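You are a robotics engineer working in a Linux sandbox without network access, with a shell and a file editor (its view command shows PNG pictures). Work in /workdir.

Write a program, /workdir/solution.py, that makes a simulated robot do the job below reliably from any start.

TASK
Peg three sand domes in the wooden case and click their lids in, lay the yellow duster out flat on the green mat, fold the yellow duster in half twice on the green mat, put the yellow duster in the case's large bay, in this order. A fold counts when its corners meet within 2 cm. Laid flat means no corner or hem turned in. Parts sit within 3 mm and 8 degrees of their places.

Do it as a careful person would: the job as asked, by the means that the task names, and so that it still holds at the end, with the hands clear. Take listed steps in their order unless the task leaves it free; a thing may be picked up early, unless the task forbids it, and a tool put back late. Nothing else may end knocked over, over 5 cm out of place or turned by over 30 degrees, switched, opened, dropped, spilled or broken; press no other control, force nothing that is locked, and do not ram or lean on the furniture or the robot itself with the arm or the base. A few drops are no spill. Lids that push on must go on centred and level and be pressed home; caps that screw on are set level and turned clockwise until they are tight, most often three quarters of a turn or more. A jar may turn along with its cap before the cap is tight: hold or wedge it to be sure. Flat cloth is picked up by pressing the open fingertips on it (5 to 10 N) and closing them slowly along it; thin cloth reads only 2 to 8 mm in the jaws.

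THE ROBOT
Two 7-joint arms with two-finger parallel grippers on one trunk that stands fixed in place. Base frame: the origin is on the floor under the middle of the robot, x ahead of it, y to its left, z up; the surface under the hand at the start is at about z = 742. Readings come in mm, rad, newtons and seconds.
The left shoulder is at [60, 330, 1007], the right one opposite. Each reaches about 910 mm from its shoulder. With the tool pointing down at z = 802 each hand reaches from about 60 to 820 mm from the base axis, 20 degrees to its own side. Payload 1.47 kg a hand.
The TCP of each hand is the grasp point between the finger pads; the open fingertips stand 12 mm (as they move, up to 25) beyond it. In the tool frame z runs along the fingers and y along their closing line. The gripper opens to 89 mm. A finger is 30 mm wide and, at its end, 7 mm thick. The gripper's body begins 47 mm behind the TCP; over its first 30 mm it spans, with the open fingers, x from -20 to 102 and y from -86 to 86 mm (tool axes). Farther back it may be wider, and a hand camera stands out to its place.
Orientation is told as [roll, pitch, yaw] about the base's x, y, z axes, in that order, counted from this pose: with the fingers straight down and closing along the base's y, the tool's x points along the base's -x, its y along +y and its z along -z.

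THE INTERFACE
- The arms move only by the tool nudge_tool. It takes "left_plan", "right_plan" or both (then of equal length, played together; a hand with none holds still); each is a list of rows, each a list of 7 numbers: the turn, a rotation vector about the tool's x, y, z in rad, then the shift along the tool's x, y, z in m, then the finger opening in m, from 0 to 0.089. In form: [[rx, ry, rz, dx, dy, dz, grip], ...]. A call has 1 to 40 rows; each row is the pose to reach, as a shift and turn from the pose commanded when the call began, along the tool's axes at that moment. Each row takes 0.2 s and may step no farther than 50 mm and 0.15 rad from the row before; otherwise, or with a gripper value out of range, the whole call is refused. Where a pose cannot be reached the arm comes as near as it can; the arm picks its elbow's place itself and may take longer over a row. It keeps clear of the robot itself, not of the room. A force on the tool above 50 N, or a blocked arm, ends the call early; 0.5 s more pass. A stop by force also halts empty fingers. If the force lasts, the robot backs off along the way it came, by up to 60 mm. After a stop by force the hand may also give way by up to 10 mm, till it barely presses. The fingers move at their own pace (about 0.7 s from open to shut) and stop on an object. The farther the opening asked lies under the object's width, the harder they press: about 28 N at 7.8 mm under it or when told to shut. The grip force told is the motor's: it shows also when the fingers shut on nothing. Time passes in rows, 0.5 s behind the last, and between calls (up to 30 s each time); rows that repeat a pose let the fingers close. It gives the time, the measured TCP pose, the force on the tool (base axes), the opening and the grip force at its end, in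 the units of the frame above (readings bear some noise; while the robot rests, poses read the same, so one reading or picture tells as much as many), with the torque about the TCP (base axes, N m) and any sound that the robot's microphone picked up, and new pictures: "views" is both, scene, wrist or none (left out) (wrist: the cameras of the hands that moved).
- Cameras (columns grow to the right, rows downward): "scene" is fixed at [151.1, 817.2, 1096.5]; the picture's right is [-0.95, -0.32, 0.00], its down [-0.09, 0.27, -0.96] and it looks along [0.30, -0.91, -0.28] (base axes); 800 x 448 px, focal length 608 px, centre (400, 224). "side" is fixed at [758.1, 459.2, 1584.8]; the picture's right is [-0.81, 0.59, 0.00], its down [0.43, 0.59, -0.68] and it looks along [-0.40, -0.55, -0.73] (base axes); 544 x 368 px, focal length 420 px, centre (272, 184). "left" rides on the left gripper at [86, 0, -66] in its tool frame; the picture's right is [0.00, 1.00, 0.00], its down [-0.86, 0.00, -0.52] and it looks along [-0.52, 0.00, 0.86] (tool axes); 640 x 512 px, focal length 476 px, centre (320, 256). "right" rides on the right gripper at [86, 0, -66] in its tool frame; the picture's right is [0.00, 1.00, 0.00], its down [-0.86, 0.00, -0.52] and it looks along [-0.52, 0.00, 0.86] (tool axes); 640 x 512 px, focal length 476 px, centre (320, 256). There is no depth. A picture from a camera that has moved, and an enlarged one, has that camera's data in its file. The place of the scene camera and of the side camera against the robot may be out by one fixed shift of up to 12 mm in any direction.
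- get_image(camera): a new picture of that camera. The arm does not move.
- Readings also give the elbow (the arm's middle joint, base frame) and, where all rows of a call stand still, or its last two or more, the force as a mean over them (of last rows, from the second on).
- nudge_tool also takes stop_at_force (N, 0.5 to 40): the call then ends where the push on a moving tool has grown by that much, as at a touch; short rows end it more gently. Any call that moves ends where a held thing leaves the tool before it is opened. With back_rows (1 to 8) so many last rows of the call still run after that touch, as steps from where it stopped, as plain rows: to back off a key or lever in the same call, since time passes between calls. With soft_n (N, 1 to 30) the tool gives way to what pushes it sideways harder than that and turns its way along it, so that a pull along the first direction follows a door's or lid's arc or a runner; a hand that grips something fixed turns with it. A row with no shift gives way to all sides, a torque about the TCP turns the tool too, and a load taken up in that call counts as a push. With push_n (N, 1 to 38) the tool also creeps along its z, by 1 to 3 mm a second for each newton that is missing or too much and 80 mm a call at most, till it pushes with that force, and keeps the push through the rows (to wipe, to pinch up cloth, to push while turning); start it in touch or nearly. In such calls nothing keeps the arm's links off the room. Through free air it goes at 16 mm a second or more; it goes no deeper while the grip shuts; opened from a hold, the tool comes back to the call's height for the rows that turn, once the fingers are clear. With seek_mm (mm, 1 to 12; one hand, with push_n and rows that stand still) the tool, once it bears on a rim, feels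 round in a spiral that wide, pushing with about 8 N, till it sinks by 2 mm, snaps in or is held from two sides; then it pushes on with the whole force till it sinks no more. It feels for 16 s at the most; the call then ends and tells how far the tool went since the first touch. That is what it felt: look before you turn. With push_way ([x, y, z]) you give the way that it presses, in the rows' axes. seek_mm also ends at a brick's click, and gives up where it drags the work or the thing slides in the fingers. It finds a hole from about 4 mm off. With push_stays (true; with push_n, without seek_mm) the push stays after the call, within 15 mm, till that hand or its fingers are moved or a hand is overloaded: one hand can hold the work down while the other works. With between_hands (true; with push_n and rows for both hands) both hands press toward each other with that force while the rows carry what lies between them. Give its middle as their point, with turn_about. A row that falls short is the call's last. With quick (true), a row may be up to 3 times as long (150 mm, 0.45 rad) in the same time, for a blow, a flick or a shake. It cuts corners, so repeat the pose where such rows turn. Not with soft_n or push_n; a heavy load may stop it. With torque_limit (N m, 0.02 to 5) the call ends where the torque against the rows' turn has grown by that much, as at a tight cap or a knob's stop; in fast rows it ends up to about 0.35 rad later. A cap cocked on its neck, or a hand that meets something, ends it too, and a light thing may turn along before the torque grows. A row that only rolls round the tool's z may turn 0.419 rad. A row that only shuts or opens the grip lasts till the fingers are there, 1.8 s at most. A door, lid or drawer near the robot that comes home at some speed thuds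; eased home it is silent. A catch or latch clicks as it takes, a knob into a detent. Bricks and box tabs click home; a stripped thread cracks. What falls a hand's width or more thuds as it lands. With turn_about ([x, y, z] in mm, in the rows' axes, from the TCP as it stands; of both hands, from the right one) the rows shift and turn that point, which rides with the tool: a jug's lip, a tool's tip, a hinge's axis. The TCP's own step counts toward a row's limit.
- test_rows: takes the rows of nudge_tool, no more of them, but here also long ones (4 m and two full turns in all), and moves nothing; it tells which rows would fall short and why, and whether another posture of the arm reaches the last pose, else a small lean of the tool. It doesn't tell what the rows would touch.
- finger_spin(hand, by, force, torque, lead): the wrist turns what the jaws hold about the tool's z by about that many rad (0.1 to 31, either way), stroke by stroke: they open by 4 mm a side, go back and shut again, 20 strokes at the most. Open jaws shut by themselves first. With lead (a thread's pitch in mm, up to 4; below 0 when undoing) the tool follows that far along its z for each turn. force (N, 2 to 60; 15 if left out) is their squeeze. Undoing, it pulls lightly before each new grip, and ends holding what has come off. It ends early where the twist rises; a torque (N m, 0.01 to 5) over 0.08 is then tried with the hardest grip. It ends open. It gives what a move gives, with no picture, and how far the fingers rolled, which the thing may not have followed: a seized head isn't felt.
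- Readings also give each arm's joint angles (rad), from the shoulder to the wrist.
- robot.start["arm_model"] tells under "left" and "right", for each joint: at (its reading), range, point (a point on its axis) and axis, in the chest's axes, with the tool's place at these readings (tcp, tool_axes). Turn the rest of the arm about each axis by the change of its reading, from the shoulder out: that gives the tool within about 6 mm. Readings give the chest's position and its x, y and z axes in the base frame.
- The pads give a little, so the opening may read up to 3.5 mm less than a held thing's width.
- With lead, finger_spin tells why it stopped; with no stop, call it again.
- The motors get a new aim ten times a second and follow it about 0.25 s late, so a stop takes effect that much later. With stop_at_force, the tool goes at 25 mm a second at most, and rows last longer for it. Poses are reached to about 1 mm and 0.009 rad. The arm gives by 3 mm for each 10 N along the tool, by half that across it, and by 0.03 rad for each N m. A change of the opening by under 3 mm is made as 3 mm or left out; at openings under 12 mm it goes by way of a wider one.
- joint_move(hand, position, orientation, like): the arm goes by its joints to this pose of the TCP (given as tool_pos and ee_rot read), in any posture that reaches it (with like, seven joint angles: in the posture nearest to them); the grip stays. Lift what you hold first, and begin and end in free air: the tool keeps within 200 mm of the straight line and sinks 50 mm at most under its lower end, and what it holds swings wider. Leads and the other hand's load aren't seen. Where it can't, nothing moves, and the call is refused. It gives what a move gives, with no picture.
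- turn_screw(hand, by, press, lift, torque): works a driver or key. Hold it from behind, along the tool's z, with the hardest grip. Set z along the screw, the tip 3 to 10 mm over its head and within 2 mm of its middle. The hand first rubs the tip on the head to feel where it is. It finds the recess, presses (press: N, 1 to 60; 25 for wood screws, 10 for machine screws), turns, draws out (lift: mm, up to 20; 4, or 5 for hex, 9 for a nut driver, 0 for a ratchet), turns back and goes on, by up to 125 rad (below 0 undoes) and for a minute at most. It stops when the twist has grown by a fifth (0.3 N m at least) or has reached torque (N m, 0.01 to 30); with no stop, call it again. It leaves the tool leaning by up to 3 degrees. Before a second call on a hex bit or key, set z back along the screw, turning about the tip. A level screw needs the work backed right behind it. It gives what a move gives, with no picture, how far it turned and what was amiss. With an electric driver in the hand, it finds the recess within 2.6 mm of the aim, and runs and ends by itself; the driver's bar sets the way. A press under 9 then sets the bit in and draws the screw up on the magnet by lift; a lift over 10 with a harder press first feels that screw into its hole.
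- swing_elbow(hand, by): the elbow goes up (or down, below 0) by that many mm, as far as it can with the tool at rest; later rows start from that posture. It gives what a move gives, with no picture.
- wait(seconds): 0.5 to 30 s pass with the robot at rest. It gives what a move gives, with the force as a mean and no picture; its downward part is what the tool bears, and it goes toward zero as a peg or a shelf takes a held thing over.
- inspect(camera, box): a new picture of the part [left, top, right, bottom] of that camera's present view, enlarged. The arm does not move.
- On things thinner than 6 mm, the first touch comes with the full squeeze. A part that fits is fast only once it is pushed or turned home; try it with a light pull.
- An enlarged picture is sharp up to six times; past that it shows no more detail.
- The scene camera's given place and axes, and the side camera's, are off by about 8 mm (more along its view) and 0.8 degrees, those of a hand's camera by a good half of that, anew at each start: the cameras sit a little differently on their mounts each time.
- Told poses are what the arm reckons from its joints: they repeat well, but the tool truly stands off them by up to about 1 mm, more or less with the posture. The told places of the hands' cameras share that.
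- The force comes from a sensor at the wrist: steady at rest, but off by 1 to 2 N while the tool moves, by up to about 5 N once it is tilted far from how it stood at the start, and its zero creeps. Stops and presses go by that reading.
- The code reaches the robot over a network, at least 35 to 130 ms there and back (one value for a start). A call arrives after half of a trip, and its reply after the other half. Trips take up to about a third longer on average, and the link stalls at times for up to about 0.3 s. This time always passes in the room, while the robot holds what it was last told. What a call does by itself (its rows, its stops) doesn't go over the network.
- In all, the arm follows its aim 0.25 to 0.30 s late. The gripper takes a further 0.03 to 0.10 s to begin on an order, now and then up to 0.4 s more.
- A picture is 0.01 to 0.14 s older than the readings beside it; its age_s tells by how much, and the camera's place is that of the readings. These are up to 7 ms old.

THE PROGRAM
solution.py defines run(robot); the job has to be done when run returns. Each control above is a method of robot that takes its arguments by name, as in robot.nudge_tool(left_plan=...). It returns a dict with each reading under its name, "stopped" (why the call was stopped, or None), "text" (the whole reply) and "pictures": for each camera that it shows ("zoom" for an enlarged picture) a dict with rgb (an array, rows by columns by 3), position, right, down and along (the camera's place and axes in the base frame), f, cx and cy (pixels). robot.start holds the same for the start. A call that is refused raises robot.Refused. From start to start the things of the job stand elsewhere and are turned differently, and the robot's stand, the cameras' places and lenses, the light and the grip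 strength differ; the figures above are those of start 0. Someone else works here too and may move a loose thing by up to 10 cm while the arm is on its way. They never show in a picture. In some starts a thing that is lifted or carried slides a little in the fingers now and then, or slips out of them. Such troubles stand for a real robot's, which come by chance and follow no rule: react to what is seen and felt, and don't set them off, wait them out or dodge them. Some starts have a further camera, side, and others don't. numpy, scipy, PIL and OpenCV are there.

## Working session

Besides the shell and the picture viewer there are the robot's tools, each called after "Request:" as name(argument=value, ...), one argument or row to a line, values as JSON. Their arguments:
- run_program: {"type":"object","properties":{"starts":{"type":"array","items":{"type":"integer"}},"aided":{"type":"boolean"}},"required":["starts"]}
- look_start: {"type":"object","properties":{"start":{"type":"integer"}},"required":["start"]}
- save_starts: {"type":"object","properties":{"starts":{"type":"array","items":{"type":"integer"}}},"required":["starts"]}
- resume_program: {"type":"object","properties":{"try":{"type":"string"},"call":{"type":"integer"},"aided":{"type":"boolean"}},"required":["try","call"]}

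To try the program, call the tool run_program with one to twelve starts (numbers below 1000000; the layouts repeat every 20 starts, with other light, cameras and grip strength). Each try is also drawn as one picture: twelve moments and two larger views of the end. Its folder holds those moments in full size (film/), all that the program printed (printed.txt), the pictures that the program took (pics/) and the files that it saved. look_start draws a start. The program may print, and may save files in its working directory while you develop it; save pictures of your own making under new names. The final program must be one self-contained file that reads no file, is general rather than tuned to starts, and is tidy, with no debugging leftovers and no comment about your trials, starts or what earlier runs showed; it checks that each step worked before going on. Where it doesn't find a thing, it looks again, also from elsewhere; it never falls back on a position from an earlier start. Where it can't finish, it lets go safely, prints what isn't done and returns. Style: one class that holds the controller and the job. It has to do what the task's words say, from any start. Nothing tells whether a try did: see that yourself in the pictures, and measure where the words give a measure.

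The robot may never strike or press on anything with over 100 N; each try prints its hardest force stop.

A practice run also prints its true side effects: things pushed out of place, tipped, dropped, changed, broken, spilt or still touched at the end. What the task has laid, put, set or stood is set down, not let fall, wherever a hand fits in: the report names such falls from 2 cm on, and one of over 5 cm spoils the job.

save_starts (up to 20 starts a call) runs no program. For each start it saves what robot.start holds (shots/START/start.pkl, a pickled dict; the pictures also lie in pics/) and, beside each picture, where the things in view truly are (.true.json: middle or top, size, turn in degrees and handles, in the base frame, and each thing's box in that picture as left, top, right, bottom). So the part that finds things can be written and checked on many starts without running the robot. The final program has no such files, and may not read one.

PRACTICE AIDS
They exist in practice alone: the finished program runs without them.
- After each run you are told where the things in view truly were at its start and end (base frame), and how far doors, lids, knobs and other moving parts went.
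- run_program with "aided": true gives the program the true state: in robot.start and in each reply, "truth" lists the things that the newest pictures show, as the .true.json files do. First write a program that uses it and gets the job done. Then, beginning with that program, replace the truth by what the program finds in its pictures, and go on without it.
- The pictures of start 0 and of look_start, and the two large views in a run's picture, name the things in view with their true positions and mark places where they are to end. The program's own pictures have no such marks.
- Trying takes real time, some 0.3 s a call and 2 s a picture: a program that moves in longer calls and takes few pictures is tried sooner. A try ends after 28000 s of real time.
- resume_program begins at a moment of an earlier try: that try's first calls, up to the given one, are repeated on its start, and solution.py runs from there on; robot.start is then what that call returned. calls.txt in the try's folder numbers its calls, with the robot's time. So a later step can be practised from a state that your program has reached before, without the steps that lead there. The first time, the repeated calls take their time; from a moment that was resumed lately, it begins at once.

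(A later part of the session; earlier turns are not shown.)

```bash
cd /workdir; cat src/e_fold.py
```

```text
    # ------------------------------------------------------------------ the duster: folding and stowing

    @staticmethod
    def corner_of(outline, guess, onward, outward, within=(55, 55)):
        """The corner of an outline near guess that points these two ways; None if it has none there."""
        points = (outline - guess) @ np.stack([onward, outward], 1)
        points = points[(abs(points) < within).all(1)]
        if len(points) < 15:
            return None
        back = points[points.sum(1).argmax()] - points
        edges = [points[(back[:, 1 - k] > 10) & (back[:, 1 - k] < 38) & (back[:, k] < 9), k] for k in (0, 1)]
        return guess + np.percentile(edges[0], 80) * onward + np.percentile(edges[1], 80) * outward if min(map(len, edges)) > 3 else None

    def outline_seen(self, hand):
        """Where a hand's camera sees the duster border on the mat, taking it to lie flat."""
        pic = self.picture(hand)
        mask = self.duster_mask(pic)
        if mask is None:
            return np.zeros((0, 2))
        red, _, _ = self.tints(pic)
        beside_mat = cv2.dilate(((red < 0.15) & (mask == 0)).astype(np.uint8), np.ones((9, 9), np.uint8))
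        pixels = np.concatenate(cv2.findContours(mask, cv2.RETR_EXTERNAL, cv2.CHAIN_APPROX_NONE)[0])[:, 0]
        pixels = pixels[(pixels > 1).all(1) & (pixels < np.array(mask.shape[::-1]) - 2).all(1) & (beside_mat[pixels[:, 1], pixels[:, 0]] > 0)]
        return on_plane(pic, pixels, TABLE + 2)[:, :2]

    def hem_of(self, square, way, leftward=(-1, 1)):
        """The side of the duster that faces this way, with each hand's corner of it."""
        k = int(np.argmax((square.corners + np.roll(square.corners, -1, 0)) @ way))
        ends = np.roll(square.corners, -k, 0)[:2]
        inward = perp(unit(ends[1] - ends[0]))
        hem = SimpleNamespace(inward=inward, across=perp(inward) * np.sign(perp(inward) @ leftward),
                              length=square.sides[1 - k % 2::2].mean(), corners={})
        for h, end in zip(HANDS, sorted(ends, key=lambda end: -end @ hem.across)):
            corner = self.corner_of(square.line, end, -inward, SIGN[h] * hem.across)
            hem.corners[h] = end if corner is None else corner
        hem.breadth = norm(hem.corners['left'] - hem.corners['right'])
        return hem

    def pose_at(self, hand, point, attitude, opening=0):
        """The pose, or array of poses, with the holding end of the fingertips at point, and no part of them lower."""
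        axes, end = axes_of(attitude), self.end[hand]
        rise = PAD / 2 * (abs(axes[..., 2, :1]) + end * axes[..., 2, :1]) + (opening / 2 + 7) * abs(axes[..., 2, 1:2])
        return SimpleNamespace(place=point - axes @ [end * PAD / 2, 0, tip_length(opening)] + UP * rise, attitude=attitude)

    def facing(self, hand, place, way, bias=0.0):
        """The yaw that turns the fingertips' holding ends this way, or the nearest that the wrist allows."""
        easy = self.easy_yaw(hand, place)
        return easy + np.clip(bias + wrap(bearing(-self.end[hand] * way) - easy - bias), -2.75, 2.75)

    def astride(self, hand, corner, into, depth, bias):
        """The pose with a fingertip on either side of a corner, as nearly upright as the arm allows."""
        yaw, opening = self.facing(hand, corner, into, bias), min(2 * depth + 26, 88)
        attitudes = np.c_[np.full(17, yaw), np.outer(np.linspace(0.08, 0.76, 17), self.end[hand] * heading(yaw))]
        places = self.pose_at(hand, at(corner + into * depth, TABLE), attitudes, opening).place
        fingers = places[:, None] + finger_points(opening) @ axes_of(attitudes).transpose(0, 2, 1)
        lack = self.misfit(hand, places, attitudes) + 50 * (self.ground(fingers, 4) > np.maximum(fingers[..., 2], TABLE)).any(1)
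        k = np.argmin(lack + np.arange(17))
        self.log('astride', hand, np.round(attitudes[k], 2), round(lack[k]))  #dbg
        if lack[k] > 12:
            raise Trouble('a corner is out of reach')
        return SimpleNamespace(place=places[k], attitude=attitudes[k], opening=opening)

    def leanings(self, hand, points, yaw, lean, level=False):
        """The attitudes nearest to a lean in which a hand passes through points, their costs, and the arm at
        each point. Level, both fingertips stay at one height."""
        leans = np.outer(np.arange(-16, 17) * 0.05, heading(yaw)) if level else LEANS[::2]
        attitudes = np.c_[np.full(len(leans), yaw), leans]
        poses = self.pose_at(hand, np.tile(points, (len(attitudes), 1)), np.repeat(attitudes, len(points), 0))
        lack = self.misfit(hand, poses.place, poses.attitude).reshape(len(attitudes), -1).max(1)
        cost = ((leans - lean) ** 2).sum(1) + lack / 15 + 3 * (lack > 15)
        best = np.argsort(cost)[:150]
        return attitudes[best], cost[best], [self.arm(hand, poses.place[best * len(points) + k], attitudes[best]).balls for k in range(len(points))]

    def stance(self, points, yaws, lean=0.0, level=False):
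        """The poses in which both hands pass through their points, leaning apart as nearly so much as they can,
        clear of each other and the room."""
        across = unit((points['left'][-1] - points['right'][-1])[:2])
        (left, left_cost, left_arms), (right, right_cost, right_arms) = (
            self.leanings(h, points[h], yaws[h], -SIGN[h] * across * lean, level) for h in HANDS)
        gap = np.min(list(map(self.gaps_between, left_arms, right_arms)), 0)
        cost = left_cost[:, None] + right_cost + np.maximum(18 - gap, 0) / 20 + 3 * (gap < 0)
        i, k = np.unravel_index(cost.argmin(), cost.shape)
        self.log('stance cost %.2f gap %.0f' % (cost[i, k], gap[i, k]), np.round([left[i], right[k]], 2).tolist())  #dbg
        if cost[i, k] > 3:
            raise Trouble('the duster is out of reach')
        return {h: [self.pose_at(h, point, attitude) for point in points[h]] for h, attitude in zip(HANDS, (left[i], right[k]))}

    @staticmethod
    def abreast(corners, inward, insets, stations):
        """Both hands' points, each inset from its corner, at stations given as (how far inward, how high)."""
        across = unit(corners['left'] - corners['right'])
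        return {h: np.array([at(corners[h] - SIGN[h] * across * inset + inward * u, z) for u, z in stations])
                for h, inset in zip(HANDS, insets)}

    def carry_cloth(self, ways, **options):
        self.play({h: [(pose.place, pose.attitude, None) for pose in way] for h, way in ways.items()}, **options)
        if not all(self.holds(h) for h in ways):
            raise Trouble('the duster slipped')

    def first_fold(self, square):
        """Hangs the duster by its left hem, lays its lower half out to the right and brings that hem back over it,
        aiming at the corners that the hands see there."""
        hem, held, self.end = self.hem_of(square, np.array([0, 1.0])), 16, dict.fromkeys(HANDS, 0)
        spots = {h: self.spot(hem.corners[h] + hem.inward * held - SIGN[h] * hem.across * 30, bearing(hem.inward),
                              -SIGN[h] * hem.across, neat=True) for h in HANDS}
        inward, across = np.array([0, -1.0]), np.array([-1.0, 0])
        origin = np.array([self.near_x + 35, self.left_y - 45])
        start = {'left': origin, 'right': origin - across * hem.breadth}
        half, hang = hem.length / 2, TABLE + hem.length - 60
        route = [[(-10, hang - 120), (-75, hang + 12)], [(-75, hang + 2), (20, hang - 16), (80, hang - 32)],
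                 [(145, hang - 75), (half + 30, TABLE + half - 50), (half - 30, TABLE + 0.58 * half)], [(held + 60, TABLE + 48)]]

        def stance(corners, inward, stations, level=False, extra=0.0):
            insets = [spots[h].opening + 10 + extra for h in HANDS]
            return self.stance(self.abreast(corners, inward, insets, stations),
                               {h: self.yaw_along(h, corners[h], inward, 2 * np.pi) for h in HANDS}, level=level)

        def corners_from(stations):
            self.carry_cloth(stance(start, inward, stations), step=30, hold=1)
            seen = {h: self.corner_of(self.outline_seen(h), start[h] + inward * 30, -inward, SIGN[h] * across, (95, 60)) for h in HANDS}
            self.log('corners', np.round(origin), round(hem.breadth), {h: c if c is None else np.round(c).tolist() for h, c in seen.items()})  #dbg
            self.true_corners('look')  #dbg
            return seen if all(corner is not None for corner in seen.values()) else None

        taking = stance(hem.corners, hem.inward, [(held, TABLE)], True, -20)
        legs = [stance(start, inward, stations) for stations in route]
        self.pinch(spots, {h: [self.pose_at(h, at(spots[h].xy, TABLE), taking[h][0].attitude, spots[h].opening)]
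                           + [leg[h][-1] for leg in legs] for h in HANDS}, tries=2)
        for _ in range(2):
            for stations, hold in zip(route, (3, 0, 0)):
                self.carry_cloth(stance(start, inward, stations), step=30, hold=hold)
            goal = corners_from(route[-1]) or corners_from([(held + 22, TABLE + 48)])
            if goal:
                line = goal['left'] - goal['right']
                if abs(norm(line) - hem.breadth) < 15 and abs(line @ inward) < 55 and (goal['left'] - origin) @ inward < 85:
                    break
            self.log('RELAY')  #dbg
        else:
            raise Trouble('the lower corners do not lie out')
        goal = {h: corner - LEAD * across for h, corner in goal.items()}
        self.carry_cloth(stance(goal, perp(unit(line)), [(held + 2, TABLE + 28), (held - 3, TABLE + 23)], True, (norm(line) - hem.breadth) / 2),
                         step=14, hold=1)
        self.say('end', HANDS)  #dbg
        self.true_corners('end')  #dbg
        self.release(spots)
        self.true_corners('released'); self.gaps('released')  #dbg

    def finish_fold(self, size, allowed):
        """Looks at a fold and irons out its rucks; gives its outline if the corners meet."""
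        for attempt in range(3):
            square = self.folded(self.find_duster(), size, 2.5 * allowed)
            if attempt == 2 or not self.smooth(square):
                break
        if square.off > allowed:
            raise Trouble("the duster's corners do not meet")
        return square

    def layer_left(self, hand):
        """Whether a corner still lies on the mat under the fingertips that were to lift it."""
        pic, axes = self.picture(hand), self.tool_axes(hand)
        red, blue, _ = self.tints(pic)
        under = on_plane(pic, project(pic, self.fingertip(hand) + axes[:, 0] * PAD / 2), TABLE)
        beside = np.stack(np.meshgrid(np.arange(1, 13.0), np.r_[-14:-4.0, 5:15.0], [0], indexing='ij'), -1)[:, :, 0]
        pixels = project(pic, under + beside @ axes.T * [1, 1, 0]).astype(np.float32)
        yellow = cv2.remap(((blue < -0.33) & (red > 0.25)).astype(np.float32), pixels, None, cv2.INTER_LINEAR)
        self.log('layer left', round(yellow[:, :10].mean(), 2), round(yellow[:, 10:].mean(), 2), self.read(hand, 'width')); self.true_corners('checked')  #dbg
        return yellow.mean() > 0.35 or min(yellow[:, :10].mean(), yellow[:, 10:].mean()) > 0.1

    def take_corners(self, hem, legs, depths, turn=0.0):
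        """Squeezes all layers of a hem's corners up between the fingers, one hand after the other, standing so that
        they can follow these legs and turn outward by so much. A hand that misses a layer takes a deeper bite."""
        into = {h: unit(hem.inward - SIGN[h] * hem.across) for h in HANDS}
        self.park('right')
        for h, least in zip(HANDS, depths):
            corner = hem.corners[h]
            for depth in least + np.array([0, 6, 12]):
                way = [self.astride(h, corner, into[h], depth, -SIGN[h] * turn / 2)]
                if h == 'left':
                    other = self.astride('right', hem.corners['right'], into['right'], depths[1], turn / 2)
                    way.append(self.making_way(h, corner + into[h] * (depth + 14) - hem.across * 10, way[0].attitude[0], other))
                self.hover({h: way[0].opening}, {h: way + [leg[h][-1] for leg in legs]}, 35)
                seen = self.corner_of(self.outline_seen(h), corner, -hem.inward, SIGN[h] * hem.across, (40, 40)) if depth == least else None
                self.log('corner', h, depth, np.round(corner), None if seen is None else np.round(seen))  #dbg
                if seen is not None:
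                    for pose in way:
                        pose.place = pose.place + at(seen - corner, 0)
                    corner = seen
                self.gather({h: way[0]}, {h: way[0].opening}, {h: at(into[h], 0) / 4}, 8)
                self.true_corners('pinched')  #dbg
                caught = self.read(h, 'width') > 1.5
                if caught and h == 'left':
                    self.shift([h], at(into[h] * 9, 18), step=12, hold=1)
                    caught = not self.layer_left(h)
                if caught:
                    break
                self.log('MISS astride', h, self.read(h, 'width'))  #dbg
                self.play({h: [(way[0].place + UP * 20, None, None), (None, None, 30)]}, step=12, hold=1)
            else:
                raise Trouble('a corner was missed')
            if way[1:]:
                self.carry_cloth({h: way[1:]})
        return self.read('left', 'width')

    def check_layers(self, width):
        """Makes sure that the left hand, which holds the open corner, has kept the width of all its layers."""
        if self.read('left', 'width') < min(width - 0.45, 2.7):
            raise Trouble('a layer slipped')

    def making_way(self, hand, xy, yaw, pose):
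        """How a hand that holds the duster just over xy leans away, to leave the other hand room at pose."""
        point, other = at(xy, TABLE + 20), OTHER[hand]
        attitudes, costs, (arms,) = self.leanings(hand, point[None], yaw, unit(pose.place[:2] - xy) * 0.3)
        gaps = self.gaps_between(arms, self.arm(other, pose.place[None], pose.attitude[None]).balls)[:, 0]
        k = np.argmin(costs + np.maximum(24 - gaps, 0) / 30)
        self.log('way', np.round(attitudes[k], 2), round(gaps[k]))  #dbg
        return self.pose_at(hand, point, attitudes[k])

    def set_free(self, hands, hem, stroke):
        """Opens hands, draws them outward over their corners by stroke, and lifts them."""
        self.say('end', hands)  #dbg
        self.true_corners('end')  #dbg
        self.play({h: [(self.place[h] + UP * 13 * abs(axes_of(self.attitude[h])[2, 1]), None, 26)] for h in hands}, hold=3)
        ways = {h: [self.place[h] + at((SIGN[h] * hem.across - hem.inward / 4) * stroke, z) for z in (0, 45)] for h in hands}
        for k, step in enumerate((12, 25)):
            self.play({h: [(*self.free_pose(h, ways[h][k], self.attitude[h]), None)] for h in hands}, step=step)
        self.true_corners('freed'); self.gaps('freed'); self.zoom(hands[0], at(hem.corners['left'], TABLE), 60)  #dbg

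    def second_fold(self, square):
        """Lifts the near end over onto the far one, aiming at the corners that the left hand sees there. The hands
        lean apart and turn outward by half a turn, so that the corners point onward again. The left hand lets go
        a little beyond its corner, and the right one draws the upper half back into line."""
        hem, far = (self.hem_of(square, np.array([way, 0.0])) for way in (-1, 1))
        held, slack, self.end = 31, 0.0, {'left': -1, 'right': 1}
        half, arm = hem.length / 2, hem.length / 2 - held
        route = [(-half - 0.8 * arm, 0.45 * arm, 36, 0.2, 0.45), (-half - 0.35 * arm, 0.8 * arm, 40, 0.45, 0.7),
                 (-half + 0.15 * arm, 0.85 * arm, 45, 0.7, 0.9), (-58, 0.5 * arm, 48, 1, 0.9), (-held, 18, 44, 1, 0.9)]

        def stance(u, height, inset, turned, lean):
            points = self.abreast(far.corners, hem.inward, inset + slack + np.array([-1, 1]) * (21 + slack) * turned ** 2, [(u, TABLE + height)])
            yaws = {h: self.facing(h, points[h][0], heading(bearing(hem.inward) + SIGN[h] * np.pi * (turned - 0.25)),
                                   SIGN[h] * np.pi * (turned - 0.5)) for h in HANDS}
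            return self.stance(points, yaws, lean)

        width = self.take_corners(hem, [stance(*station) for station in route], (26, 22), np.pi)
        for station in route:
            if station is route[-1]:
                self.find_again(far, self.outline_seen('left'))
            self.carry_cloth(stance(*station), step=25, hold=1)
            pull = (self.read('right', 'wrist_force') - self.read('left', 'wrist_force'))[:2] @ hem.across / 2
            self.log('pull', round(pull, 1), round(slack, 1), [float(self.read(h, 'width')) for h in HANDS])  #dbg
            slack += 0.6 * max(pull - 2.5, 0)
        self.check_layers(width)
        self.set_free(['left'], far, 38)
        point = at(far.corners['right'] + far.inward * (held - 4) + far.across * 49, TABLE + 28)
        self.carry_cloth({'right': [self.pose_at('right', point, self.attitude['right'])]}, step=12, hold=1)
        self.set_free(['right'], far, 35)

    def find_again(self, hem, outline):
        """Moves a hem's corners to where an outline shows them; one that it does not show moves with the other."""
        seen = {h: self.corner_of(outline, hem.corners[h], -hem.inward, SIGN[h] * hem.across, (45, 35)) for h in HANDS}
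        shifts = {h: seen[h] - hem.corners[h] for h in HANDS if seen[h] is not None}
        self.log('far', {h: np.round(c).tolist() for h, c in hem.corners.items()}, {h: np.round(s).tolist() for h, s in shifts.items()})  #dbg
        for h in HANDS:
            hem.corners[h] = hem.corners[h] + shifts.get(h, sum(shifts.values()))

    def slide(self, square):
        """Slides the folded duster to the side of the large bay."""
        inward, goal = self.hem_of(square, np.array([-1.0, 0])).inward, placed([BAY_OFFSET, -CASE_HALF[1] - 146], self.case)
        far = self.shoulder['left'][0] + np.sqrt(max(675 ** 2 - (self.shoulder['left'][1] - goal[1] - SIDE / 4) ** 2, 0))
        goal[0] = max(min(goal[0], far - SIDE / 4), self.near_x + 65)
        yaw, self.end = self.yaw_along('right', goal, inward, np.pi / 2), {'right': 0}
        start, end = (self.pose_at('right', point, self.leanings('right', point[None], yaw + turn, 0.0, True)[0][0], 80)
                      for point, turn in ((at(square.centre, TABLE), 0), (at(goal, TABLE), wrap(self.case[2] - bearing(inward)))))
        self.press_on('right', [start, end], 80)
        self.play({'right': [(self.place['right'] + end.place - start.place, end.attitude, None)]}, step=11, hold=1, push_n=4)
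        self.say('slid', ['right'])  #dbg
        self.lift(['right'], 50)

    def iron_corners(self, square, sides):
        """Irons the twice folded duster's far side: along it to the right, and out to its left corner."""
        hem = self.hem_of(square, np.array([1.0, 0]))
        if 'right' in sides:
            self.iron(hem.corners['right'] + hem.inward * 22, -hem.across, 0.06, 76)
        if 'left' in sides:
            self.iron(hem.corners['left'], hem.across - hem.inward, 0.07, 62)

    def stow(self, square):
        """Takes the folded duster by both ends of its open side and draws it over the rim into the large bay."""
        ahead = heading(self.case[2])
        hem, held, self.end = self.hem_of(square, perp(ahead), ahead), 34, dict.fromkeys(HANDS, -1)
        bay = SimpleNamespace(inward=-perp(ahead), across=ahead, corners={
            h: placed([BAY_OFFSET + SIGN[h] * hem.breadth / 2, hem.length / 2 + 2], self.case) for h in HANDS})

        def stance(side, stations):
            points = self.abreast(side.corners, side.inward, (46, 43), stations)
            return self.stance(points, {h: self.facing(h, points[h][-1], side.inward - SIGN[h] * side.across) for h in HANDS}, 0.2)

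        height = TABLE + 65
        legs = [stance(hem, [(held - 6, TABLE + 45)]), stance(bay, [(hem.length + 45, height)]), stance(bay, [(held + 55, height)]),
                stance(bay, [(held + 12, CASE_FLOOR + 36), (held, CASE_FLOOR + 18)])]
        width = self.take_corners(hem, legs, (self.mode['bite'], 29))
        for leg in legs:
            self.carry_cloth(leg, step=14)
            self.say('leg', HANDS); self.true_corners('leg')  #dbg
        self.check_layers(width)
        self.set_free(HANDS, bay, 8)

    def folded(self, shape, size, allowed):
        """The folded duster's outline, with the mm by which it is off a rectangle of this size (along x, along y).
        Layers that do not meet would make it larger, lopsided or ragged."""
        square = shape and self.square_of(shape)
        if square is None:
            raise Trouble('the duster is not folded square')
        over = np.roll(square.sides, -square.corners.sum(1).argmax()) - np.tile(size, 2) - [LEAD, 0, 0, 0]
        square.off = max(square.wavy, square.blunt.max(), square.skew / 2, abs(over[:2] - over[2:]).max(), abs(over - 3).max() - 1)
        self.log('FOLDED', self.tag, 'off %.1f' % square.off, np.round(size), 'over', np.round(over).tolist(), 'wavy', round(square.wavy), 'blunt', np.round(square.blunt).tolist(), 'skew', round(square.skew), 'rucks', len(square.rucks)); self.gaps(self.tag)  #dbg
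        if self.truth and self.tag in ('fold1', 'fold2', 'bay', 'bay0'): [self.zoom(HANDS[self.tag[:3] != 'bay'], at(c, TABLE), 45) for c in square.corners if norm(np.array(self.thing('yellow duster')['own_corners'])[:, :2] - c).min() < 40]  #dbg
        if square.off > allowed:
            raise Trouble("the duster's corners do not meet")
        return square

    def duster_in_bay(self, size, allowed):
        square = self.folded(self.look_in_case(), size, allowed)
        self.log('in bay', np.round(abs(local(square.line, self.case) - [BAY_OFFSET, 0]).max(0)))  #dbg
        if abs(local(square.line, self.case) - [BAY_OFFSET, 0]).max() > BAY_HALF + 5:
            raise Trouble('the duster hangs over the rim of the bay')
        return square

    def put_duster_away(self):
        """Lays the duster flat, folds it twice and stows it; where a step goes wrong, it begins anew."""
        likely = []
        while True:
            square = self.flatten(likely)
            likely = [(unit([way, 1]), 0.7) for way in (-0.8, 0.8)]
            size = DUSTER[::1 if self.hem_of(square, np.array([0, 1.0])).breadth < SIDE else -1]
            try:
                self.log('FLAT'); self.tag = 'fold1'  #dbg
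                self.first_fold(square)
                square = self.finish_fold(size / [1, 2], self.mode['allow'][0])
                self.tag = 'raw'  #dbg
                self.second_fold(square)
                likely = []
                self.look_over()
                self.slide(self.folded(self.find_duster(), size / 2, 40))
                self.tag = 'slid'  #dbg
                self.iron_corners(self.folded(self.find_duster(), size / 2, 40), HANDS)
                self.tag = 'fold2'  #dbg
                square = self.folded(self.find_duster(), size / 2, self.mode['allow'][1])
                self.tag = 'bay0'  #dbg
                self.stow(square)
                self.iron_corners(self.duster_in_bay(size / 2, 40), ['left'])
                self.tag = 'bay'  #dbg
                self.duster_in_bay(size / 2, self.mode['allow'][2])
                return
            except Trouble as trouble:
                self.log('TROUBLE!', trouble)  #dbg
                self.let_go()
```

```bash
cd /workdir; cat src/a_head.py src/a_solid.py src/b_job.py src/b_motion.py
```

```text
"""Pegs three domes in the case, clicks their lids in, then flattens, folds and stows the duster.

Lengths are in mm and angles in rad, in the base frame. A hand's attitude is (yaw, lean x, lean y):
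the fingers point from straight down towards (lean x, lean y) by that vector's length.
"""
import itertools
from contextlib import suppress
import json, time  #dbg
from types import SimpleNamespace

import cv2
import numpy as np
from PIL import Image  #dbg
from scipy.optimize import least_squares
from scipy.spatial.distance import cdist
from scipy.spatial.transform import Rotation

HANDS = ('left', 'right')
SIGN = {'left': 1, 'right': -1}
OTHER = {'left': 'right', 'right': 'left'}
TIME_LIMIT = 2700
TABLE = 742.0
DOWN = np.diag([-1.0, 1.0, -1.0])
UP = np.array([0.0, 0.0, 1.0])
CAMERA, CAMERA_TILT = np.array([86.0, 0.0, -66.0]), 0.544
FINGERTIP = np.array([0.0, 0.0, 25.0])
PAD = 29.0
UPPER_ARM, FOREARM = 297.7, 351.2
# Balls that enclose a hand (tool axes), and the radii of those along its arm from the wrist back.
HAND_BALLS = np.array([[0, 0, 5, 22], [0, 0, -60, 48], [80, 0, -70, 34], [0, 0, -125, 48], [0, 0, -190, 50],
                       [0, 0, -247, 62]], float)
RADII = np.r_[HAND_BALLS[:, 3], 75, 60, 65, 90, 65]
HAND_EDGES = np.array([[102, 28, -47], [102, -28, -47], [104, 0, -80], [-20, 62, -47], [-20, -62, -47],
                       [20, 62, -47], [20, -62, -47], [-45, 0, -95]], float)
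# Points on a finger: across it, outward from its pad, and back from its tip.
FINGER = np.array([(x, y, z) for x in np.linspace(-14.5, 14.5, 7) for y, z in (
    (0, 0), (3.5, 0), (7, 0), (7, 4), (7, 8), (7, 12), (12, 17), (12, 21), (20, 26), (20, 34), (20, 45),
    (0, 6), (0, 12), (0, 18), (0, 24))])
LEANS = np.array([v for v in itertools.product(np.arange(-20, 21) * 0.05, repeat=2) if np.hypot(*v) < 1.03])

GRID = 50.0
CASE_HALF, BOARD_HALF = np.array([152.0, 115.0]), np.array([100.0, 55.0])
CASE_FLOOR, CASE_TOP, BOARD_TOP, PEG_TOP = TABLE + 6, TABLE + 24, TABLE + 8, TABLE + 13.3
BAY_OFFSET, BAY_HALF, PEG_OFFSET, PEG_BAY_HALF = 37.0, 109.0, -112.2, 33.8
CARRY_HEIGHT = TABLE + 96
PEG_ROW = (-68.5, 0.0, 68.5)
DUSTER = np.array([312.0, 330.0])
SIDE = DUSTER.mean()
# The first fold's upper layer is laid this much ahead, since it is the inner one in the second and so gains length.
LEAD = 5.0


class Trouble(Exception):
    """A step did not go as planned."""


class Slipped(Trouble):
    """What a hand held has left it."""


def unit(v):
    v = np.asarray(v, float)
    return v / np.maximum(np.linalg.norm(v, axis=-1, keepdims=True), 1e-9)


def norm(v):
    return np.linalg.norm(v, axis=-1)


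def wrap(angle, period=2 * np.pi):
    return (angle + period / 2) % period - period / 2


def heading(angle):
    return np.array([np.cos(angle), np.sin(angle)])


def bearing(v):
    return np.arctan2(v[..., 1], v[..., 0])


def perp(v):
    return np.array([-v[1], v[0]])


def cross(a, b):
    return a[..., 0] * b[..., 1] - a[..., 1] * b[..., 0]


def at(xy, z):
    return np.array([xy[0], xy[1], z], float)


def local(xy, pose):
    """Places in the axes of a pose (x, y, angle) on the table."""
    ahead = heading(pose[2])
    return (np.asarray(xy)[..., :2] - pose[:2]) @ np.stack([ahead, perp(ahead)], 1)


def placed(xy, pose):
    ahead = heading(pose[2])
    return pose[:2] + np.asarray(xy) @ np.stack([ahead, perp(ahead)])


def outside(*beyond):
    """The distance from a block, given how far a point lies beyond each pair of its faces; negative within."""
    beyond = np.stack(np.broadcast_arrays(*beyond), -1)
    return norm(np.maximum(beyond, 0)) + np.minimum(beyond.max(-1), 0)


def tip_length(opening):
    """How far the fingertips stand beyond the TCP."""
    return FINGERTIP[2] - 13 * (opening / 89) ** 2.5


def finger_points(opening):
    return np.concatenate([FINGER * [1, side, -1] + [0, side * opening / 2, tip_length(opening)] for side in (1, -1)])


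def axes_of(attitude):
    """The tool's axes (columns) for one attitude or an array of them."""
    o = np.asarray(attitude, float)
    zero = np.zeros_like(o[..., 0])
    lean = Rotation.from_rotvec(np.stack([o[..., 2], -o[..., 1], zero], -1))
    return (lean * Rotation.from_rotvec(np.stack([zero, zero, o[..., 0]], -1))).as_matrix() @ DOWN


def attitude_of(axes, yaw_near):
    lean = unit(axes[:2, 2]) * np.arccos(np.clip(-axes[2, 2], -1, 1))
    upright = Rotation.from_rotvec([-lean[1], lean[0], 0]).as_matrix() @ axes
    return np.array([yaw_near + wrap(bearing(-upright[:2, 0]) - yaw_near), *lean])


def angle_between(axes_a, axes_b):
    return Rotation.from_matrix(axes_a.T @ axes_b).magnitude()


def project(pic, points):
    d = np.asarray(points, float) - pic['position']
    depth = np.maximum(d @ pic['along'], 1e-3)
    return np.stack([pic['cx'] + pic['f'] * (d @ pic['right']) / depth,
                     pic['cy'] + pic['f'] * (d @ pic['down']) / depth], -1)


def rays(pic, pixels):
    uv = np.asarray(pixels, float)
    return pic['along'] + ((uv[..., :1] - pic['cx']) * pic['right'] + (uv[..., 1:] - pic['cy']) * pic['down']) / pic['f']


def on_plane(pic, pixels, z):
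    d = rays(pic, pixels)
    return pic['position'] + d * (z - pic['position'][2]) / d[..., 2:]


def sphere_points(count):
    k = np.arange(count) + 0.5
    z = 1 - 2 * k / count
    return np.c_[np.sqrt(1 - z * z)[:, None] * heading(2.39996 * k).T, z]


def turned(kind, parts, rings, step, **handling):
    """A turned thing: convex parts as (radius, height) from its middle, its creases, and the spacing of the points
    that stand for its edges. For handling: its width in the jaws, their opening round it, how far below its middle
    the fingertips may go (best first), how far the hand may lean to put it in, and the height of its middle once
    it is in its place."""
    return SimpleNamespace(kind=kind, parts=[np.array(p, float) for p in parts], rings=rings, step=step, outlines={},
                           radius=max(r for p in parts for r, _ in p), foot=-parts[0][0][1], **handling)


LID = turned('lid', [[(5.6, -6.75), (5.6, -0.25)], [(7.3, -0.25), (7.3, 0.3)], [(6.1, 0.3), (6.1, 1.6), (5.7, 2.4), (4.2, 3.1)]],
             [(5.6, -6.75), (7.3, -0.25), (7.3, 0.3), (6.1, 0.3)], 0.8,
             width=14.4, opening=22, depths=(3.7, 2.2), slant=0.23, seat=CASE_FLOOR + 36.3)
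DOME = turned('dome', [[(22.6, -18), (17.2, -13)], [(19.7, -17.7), (19.7, 0)],
                       [(20.4, -5), (20.3, 0), (19.5, 5), (18.1, 9), (15.8, 13), (12.5, 16), (9.3, 18)]],
              [(8.3, 18), (6.35, 18), (22.6, -18), (13, -18)], 1.8,
              width=40.8, opening=52, depths=(9, 7, 5), slant=0.55, seat=CASE_FLOOR + 18)
PEG = turned('peg', [[(12.2, -7), (12.2, -0.6), (11.6, 0)]], [(11.6, 0)], 1.5)
AXES = sphere_points(360)
LID_HANDLE = 6.4


class Job:
    """The controller of both arms and the job that it does."""

    def __init__(self, robot):
        self.robot = robot
        self.reply = robot.start
        model = self.reply['arm_model']
        self.shoulder = {h: np.add(self.reply['chest position'], model[h]['point'][0]) for h in HANDS}
        self.sense = {h: np.sign(model[h]['axis'][0][2]) for h in HANDS}
        self.links = {h: SimpleNamespace(**{k: np.array(v, float) for k, v in model[h].items()}) for h in HANDS}
        self.place, self.attitude, self.grip = {}, {}, {}
        for h in HANDS:
            self.sync(h, rewind=True)
            self.grip[h] = 0.0 if self.read(h, 'finger_force') > 3 else min(89.0, float(self.read(h, 'width')))
        self.wall = self.shoulder['right'][1] - 160
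        self.mounts, self.lenses = {h: np.zeros(6) for h in HANDS}, {}
        self.mat, self.near_x, self.left_y, self.case, self.board = None, None, None, None, None
        self.free, self.loose, self.mistaken, self.cocked, self.held = None, {}, [], [], None
        self.pegged, self.lidded = [False] * 3, [False] * 3
        self.snaps, self.board_pushes = 0, 0
        self.random = np.random.default_rng(0)
        self.truth, self.shots, self.t0, self.mode, self.tag = robot.start.get('truth'), 0, time.time(), dict(self.MODE), ''  #dbg

    # ------------------------------------------------------------------ the arms' geometry

    def read(self, hand, name):
        return np.array(self.reply[f'{hand}_{name}'], float)

    def easy_yaw(self, hand, place):
        """The yaw that leaves the last joint in the middle of its range."""
        return bearing(np.asarray(place)[:2] - self.shoulder[hand][:2]) - np.pi

    def yaw_along(self, hand, place, way, period=np.pi):
        """The easiest yaw that lies along this way, give or take whole periods."""
        easy = self.easy_yaw(hand, place)
        return easy + wrap(bearing(way) - easy, period)

    def arm(self, hand, places, attitudes):
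        """Where the arm lies for an array of tool poses, with its elbow up."""
        shoulder, axes = self.shoulder[hand], axes_of(attitudes)
        z = axes[..., 2]
        hand_balls = places[:, None] + HAND_BALLS[:, :3] @ axes.transpose(0, 2, 1)
        flange = hand_balls[:, -1]
        offset = unit((flange - shoulder) * [1, 1, 0])
        for _ in range(3):
            offset = unit(offset - z * (offset * z).sum(1, keepdims=True))
            wrist = flange - 76 * offset
            span, out = norm(wrist - shoulder), unit((wrist - shoulder) * [1, 1, 0])
            rise = np.arcsin((wrist - shoulder)[:, 2] / span) + np.arccos(
                np.clip((UPPER_ARM ** 2 + span ** 2 - FOREARM ** 2) / (2 * UPPER_ARM * span), -1, 1))
            elbow = shoulder + UPPER_ARM * (out * np.cos(rise)[:, None] + UP * np.sin(rise)[:, None])
            dip = np.arctan2((wrist - elbow)[:, 2], ((wrist - elbow) * out).sum(1)) - 0.222
            forearm = out * np.cos(dip)[:, None] + UP * np.sin(dip)[:, None]
            bend = np.arctan2((z * out).sum(1) * np.sin(dip) - z[:, 2] * np.cos(dip), (z * forearm).sum(1))
            offset = np.where(bend[:, None] > 0.15, forearm, out)
        offset = unit(flange - wrist)
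        guess = bearing(places - shoulder) - np.pi - attitudes[:, 0]
        roll = guess + wrap(np.arctan2(-(offset * axes[..., 1]).sum(1), (offset * axes[..., 0]).sum(1)) - guess)
        links = [wrist, (2 * wrist + elbow) / 3, (wrist + 2 * elbow) / 3, elbow, (elbow + shoulder) / 2]
        return SimpleNamespace(axes=axes, balls=np.concatenate([hand_balls, np.stack(links, 1)], 1), wrist=wrist,
                               elbow=elbow, out=out, span=span, bend=bend, roll=roll)

    def wall_shortfall(self, hand, arm):
        """By how much the arm comes too near the wall beside the table."""
        ahead = ((arm.elbow - self.shoulder[hand]) * arm.out).sum(1)
        swung = self.shoulder[hand][1] + 0.6 * np.minimum(ahead - 52, 0) + 52 * arm.out[:, 1]
        nearest = np.min([(arm.balls[:, :6, 1] - RADII[:6]).min(1) - 25, arm.wrist[:, 1] - 152,
                          np.minimum(arm.elbow[:, 1], swung) - 152], 0)
        return np.maximum(self.wall - nearest, 0)

    def misfit(self, hand, places, attitudes, nearest=190):
        """Zero for tool poses that the arm reaches clear of the room, with its wrist no nearer than that to its
        shoulder; else about the mm that it lacks."""
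        arm = self.arm(hand, places, attitudes)
        edges = places[:, None] + HAND_EDGES @ arm.axes.transpose(0, 2, 1)
        lacks = [arm.span - 625, nearest - arm.span, 100 * (0.25 - arm.bend), 100 * (abs(arm.roll) - 2.8),
                 (self.ground(edges, 15) + 8 - edges[..., 2]).max(1),
                 (self.ground(arm.balls[:, 3:7], 40) + 8 + RADII[3:7] - arm.balls[:, 3:7, 2]).max(1)]
        return np.maximum(lacks, 0).sum(0) + self.wall_shortfall(hand, arm)

    def ground(self, xy, margin):
        """The height of what stands at these places: the mat, the case's rim, its large bay or its domes."""
        if self.case is None:
            return np.full(xy.shape[:-1], TABLE)
        xy = local(xy, self.case)
        blocks = [((PEG_OFFSET, 0), np.array([21, 91]) + margin), ((BAY_OFFSET, 0), BAY_HALF - margin), (0, CASE_HALF + margin)]
        return np.select([(abs(xy - middle) < half).all(-1) for middle, half in blocks], [792.0, CASE_FLOOR, CASE_TOP], TABLE)

    def best_pose(self, hand, tip, yaw, lean=(0, 0), leans=LEANS, flat=True):
        """The pose that fits and leans most nearly as asked, with the fingertips (flat: their lowest edge) at tip."""
        for options in (np.array([lean], float), leans):
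            attitudes = np.c_[np.full(len(options), yaw), options]
            axes = axes_of(attitudes)
            places = tip - axes @ FINGERTIP + flat * UP * (15 * abs(axes[:, 2, :1]) + 5 * abs(axes[:, 2, 1:2]))
            lack = self.misfit(hand, places, attitudes)
            cost = norm(options - lean) + 0.1 * lack
            k = np.argmin(cost)
            if lack[k] == 0:
                break
        return SimpleNamespace(place=places[k], attitude=attitudes[k], lack=lack[k], cost=cost[k])

    @staticmethod
    def gaps_between(lefts, rights):
        """The room between the arms for each of these left and each of these right ones, given by their balls."""
        apart = cdist(lefts.reshape(-1, 3), rights.reshape(-1, 3)).reshape(len(lefts), len(RADII), len(rights), -1)
        return (apart - RADII[:, None, None] - RADII).min((1, 3))

    def arms_gap(self, left, right):
        return self.gaps_between(*(self.arm(h, p.place[None], p.attitude[None]).balls for h, p in zip(HANDS, (left, right))))[0, 0]

    def chain(self, hand, joints):
        """The TCP, the tool's axes, the elbow and the Jacobian for an array of joint angles."""
        links = self.links[hand]
        turn, shift = np.tile(np.eye(3), (len(joints), 1, 1)), self.shoulder[hand] - links.point[0]
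        points, axes = [], []
        for point, axis, change in zip(links.point, unit(links.axis), (joints - links.at).T):
            points.append(turn @ point + shift)
            axes.append(turn @ axis)
            turn = turn @ Rotation.from_rotvec(np.outer(change, axis)).as_matrix()
            shift = points[-1] - turn @ point
        tcp = turn @ links.tcp + shift
        jacobian = np.concatenate([np.cross(axes, tcp - points) / 1000, axes], 2).transpose(1, 2, 0)
        return tcp, turn @ links.tool_axes.T, points[3], jacobian

    def reach(self, hand, joints, place, axes):
        """The joint angles and the elbow with which an arm reaches a pose nearby; like the arm, it changes them least."""
        for _ in range(2):
            tcp, tool, elbow, jacobian = self.chain(hand, joints)
            error = np.c_[(place - tcp) / 1000, Rotation.from_matrix(axes @ tool.transpose(0, 2, 1)).as_rotvec()]
            inverse = jacobian.transpose(0, 2, 1) @ np.linalg.inv(jacobian @ jacobian.transpose(0, 2, 1) + 1e-5 * np.eye(6))
            joints = joints + (inverse @ error[..., None])[..., 0]
        return joints, elbow

    def elbow_room(self, hand, joints, way):
        """How far each of these postures keeps the elbow off the wall and high up, and the joints off their limits
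        and off the shoulder's dead point, while the hand follows the way."""
        room, (low, high) = np.full(len(joints), np.inf), self.links[hand].range.T
        for (a, u), (b, v) in zip([(self.place[hand], self.attitude[hand])] + way, way):
            for s in np.linspace(0, 1, 2 + int(norm(b - a) / 30 + norm(v - u) / 0.15))[1:]:
                joints, elbow = self.reach(hand, joints, a + s * (b - a), axes_of(u + s * (v - u)))
                room = np.min([room, elbow[:, 1] - self.wall - 140, elbow[:, 2] - TABLE - 220, abs(elbow[:, 1]) - 60,
                               15 + 100 * np.minimum(joints - low, high - joints).min(1),
                               50 * np.hypot(joints[:, 1], np.cos(joints[:, 2]))], 0)
        return room

    # ------------------------------------------------------------------ motion

    def order(self, control, **arguments):
        try:
            self.reply = control(**arguments)
        except self.robot.Refused as refusal:
            raise Trouble(f'a move was refused: {refusal}') from None
        self.watch()  #dbg

    def mind_elbow(self, hand, way):
        """Swivels an arm about its resting hand where the posture that it has leaves too little room on that way."""
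        place, axes = self.place[hand], axes_of(self.attitude[hand])
        postures = [self.read(hand, 'joint angles')[None]]
        if self.elbow_room(hand, postures[0], way)[0] > 18:
            return
        for sign in (1, -1):
            onward = sign * np.eye(7)[0]
            for _ in range(12):
                free = np.linalg.svd(self.chain(hand, postures[-1])[3][0])[2][-1]
                onward = free * np.sign(free @ onward)
                postures.append(self.reach(hand, postures[-1] + 0.2 * onward, place, axes)[0])
            postures.reverse()
        postures = np.concatenate(postures)
        room = self.elbow_room(hand, postures, way)
        room = np.minimum(room[1:-1], (room[:-2] + room[2:]) / 2)
        steps = int(np.argmax(np.minimum(room, 35) - 0.7 * abs(np.arange(-11, 12)))) - 11
        self.log('elbow', hand, steps, np.round(room[[11, 11 + steps]]))  #dbg
        for k in np.linspace(0, steps, 1 + (abs(steps) + 2) // 3)[1:]:
            self.move_joints(hand, place, axes, postures[12 + round(k)])
        if steps: self.log('   joints off', np.round(self.read(hand, 'joint angles') - postures[12 + steps], 2).tolist())  #dbg

    def sync(self, hand, rewind=False):
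        """Takes the measured pose for the commanded one; with rewind, the yaw's whole turns come from the joints."""
        self.place[hand] = self.read(hand, 'tool_pos')
        if rewind:
            yaw = self.easy_yaw(hand, self.place[hand]) - self.sense[hand] * self.read(hand, 'joint angles')[6]
        else:
            yaw = self.attitude[hand][0]
        self.attitude[hand] = attitude_of(self.tool_axes(hand), yaw)

    def tool_axes(self, hand):
        return Rotation.from_euler('xyz', self.read(hand, 'ee_rot')).as_matrix() @ DOWN

    def fingertip(self, hand):
        return self.place[hand] + axes_of(self.attitude[hand]) @ FINGERTIP

    def play(self, ways, step=45.0, hold=0, **options):
        """Takes the hands through their waypoints (place, attitude, opening; None keeps a value) together."""
        turn = 0.13
        if options.get('quick'):
            step, turn = 90.0, 0.33
        now = {h: (self.place[h], self.attitude[h], self.grip[h]) for h in ways}
        poses = {h: [] for h in ways}
        for points in zip(*ways.values()):
            goal = {h: [old if new is None else np.array(new, float) for old, new in zip(now[h], point)]
                    for h, point in zip(ways, points)}
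            rows = max(1, *(int(np.ceil(max(norm(goal[h][0] - now[h][0]) / step,
                                            1.08 * norm(goal[h][1] - now[h][1]) / turn))) for h in ways))
            for h, s in itertools.product(ways, np.arange(1, rows + 1) / rows):
                poses[h].append((now[h][0] + s * (goal[h][0] - now[h][0]), now[h][1] + s * (goal[h][1] - now[h][1]),
                                 float(goal[h][2])))
            now = goal
        for h in ways:
            poses[h] += poses[h][-1:] * hold
        for first in range(0, max(map(len, poses.values())), 40):
            self.nudge({h: poses[h][first:first + 40] for h in ways}, options)
            if self.reply['stopped']:
                if 'stop_at_force' in options:
                    return
                raise (Slipped if 'left the tool' in self.reply['stopped'] else Trouble)(self.reply['stopped'])

    def nudge(self, poses, options):
        plans = {}
        for h, rows in poses.items():
            back = axes_of(self.attitude[h]).T
            plans[h + '_plan'] = [[*map(float, Rotation.from_matrix(back @ axes_of(o)).as_rotvec()),
                                   *map(float, back @ (p - self.place[h]) / 1000), g / 1000] for p, o, g in rows]
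        self.order(self.robot.nudge_tool, **plans, **options)
        self.snaps += any(line.startswith('heard') and 'snap' in line for line in self.reply['text'].split('\n'))
        worst = 0
        for h, rows in poses.items():
            self.place[h], self.attitude[h], self.grip[h] = rows[-1]
            off = norm(self.place[h] - self.read(h, 'tool_pos'))
            turned = angle_between(axes_of(self.attitude[h]), self.tool_axes(h))
            felt = self.reply['stopped'] or 'push_n' in options
            if felt or off > 1.5 or turned > 0.02:
                if not felt and (off > 6 or turned > 0.03): self.log('short', h, round(off, 1), round(turned, 3), self.notes())  #dbg
                self.sync(h)
            else:
                self.place[h] = 0.65 * self.place[h] + 0.35 * self.read(h, 'tool_pos')
            worst = max(worst, 0 if felt else off + 100 * turned)
        if worst > 30:
            raise Trouble('a hand fell short of its aim')

    def shift(self, hands, by, grip=None, **options):
        self.play({h: [(self.place[h] + by, None, grip)] for h in hands}, **options)

    def free_pose(self, hand, place, attitude):
        """The pose, or one near it that fits: leant about the fingertips, and moved off the wall if need be."""
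        pose = self.best_pose(hand, place + axes_of(attitude) @ FINGERTIP, attitude[0], attitude[1:], flat=False)
        aside = self.wall_shortfall(hand, self.arm(hand, pose.place[None], pose.attitude[None]))[0]
        return pose.place + [aside, aside, 0], pose.attitude

    def travel(self, goals, height=0.0):
        """Brings hands to (place, attitude, opening) through free air, no lower than height on the way."""
        ways = {}
        for h, (place, attitude, grip) in goals.items():
            start, end = (at(p, max(p[2], height)) for p in (self.place[h], place))
            ways[h] = [(*self.free_pose(h, start + s * (end - start), self.attitude[h] + s * (attitude - self.attitude[h])),
                        grip if s else None) for s in np.linspace(0, 1, 5)] + [(place, attitude, grip)]
        if all(place[2] >= height for place, _, _ in goals.values()):
            ways = {h: way[:-2] + way[-1:] for h, way in ways.items()}
        if all(self.place[h][2] >= height for h in goals):
            ways = {h: way[1:] for h, way in ways.items()}
        for h, way in ways.items():
            self.mind_elbow(h, [pose[:2] for pose in way])
        self.play(ways, quick=True, hold=1)

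    def move_joints(self, hand, place, axes, like):
        self.order(self.robot.joint_move, hand=hand, position=place.tolist(), like=[float(q) for q in like],
                   orientation=Rotation.from_matrix(axes @ DOWN).as_euler('xyz').tolist())
        self.sync(hand, rewind=True)
        if self.reply['stopped']:
            raise Trouble(self.reply['stopped'])

    def posture(self, hand, place, attitude):
        """Goes to a pose by the joints, ending with the elbow up and the shoulder half turned."""
        arm = self.arm(hand, place[None], attitude[None])
        way, sense = bearing(arm.out[0]), self.sense[hand]
        first = 0.5 * way + 0.1 if hand == 'right' else way
        self.move_joints(hand, place, axes_of(attitude), [sense * first, 0, sense * (way - first), 2, 0, 1.2, sense * arm.roll[0]])

    def tidy_arm(self, hand):
        """Brings an elbow that has strayed sideways or down back up."""
        place, attitude = self.place[hand], self.attitude[hand]
        strayed = norm(self.read(hand, 'elbow') - self.arm(hand, place[None], attitude[None]).elbow[0])
        if strayed > 90 or abs(self.read(hand, 'joint angles')[0]) > 1.4:
            self.posture(hand, place, attitude)

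    def open_wide(self, hand):
        if self.read(hand, 'width') < 87:
            self.shift([hand], 0, grip=89, hold=2)

    def view_pose(self, hand, aim, distance, yaw, tilt=0.0):
        """The pose that fits and has the camera look at aim from that far, as nearly as it can from straight above
        (or tilted by so much, with the tool more upright)."""
        lean = (tilt - CAMERA_TILT) * heading(yaw)
        attitudes = np.c_[np.full(len(LEANS) + 1, yaw), np.r_[[lean], LEANS]]
        axes = axes_of(attitudes)
        places = aim - axes @ (CAMERA + distance * np.array([-np.sin(CAMERA_TILT), 0, np.cos(CAMERA_TILT)]))
        k = np.argmin(norm(attitudes[:, 1:] - lean) + 0.1 * self.misfit(hand, places, attitudes))
        return places[k], attitudes[k]
```

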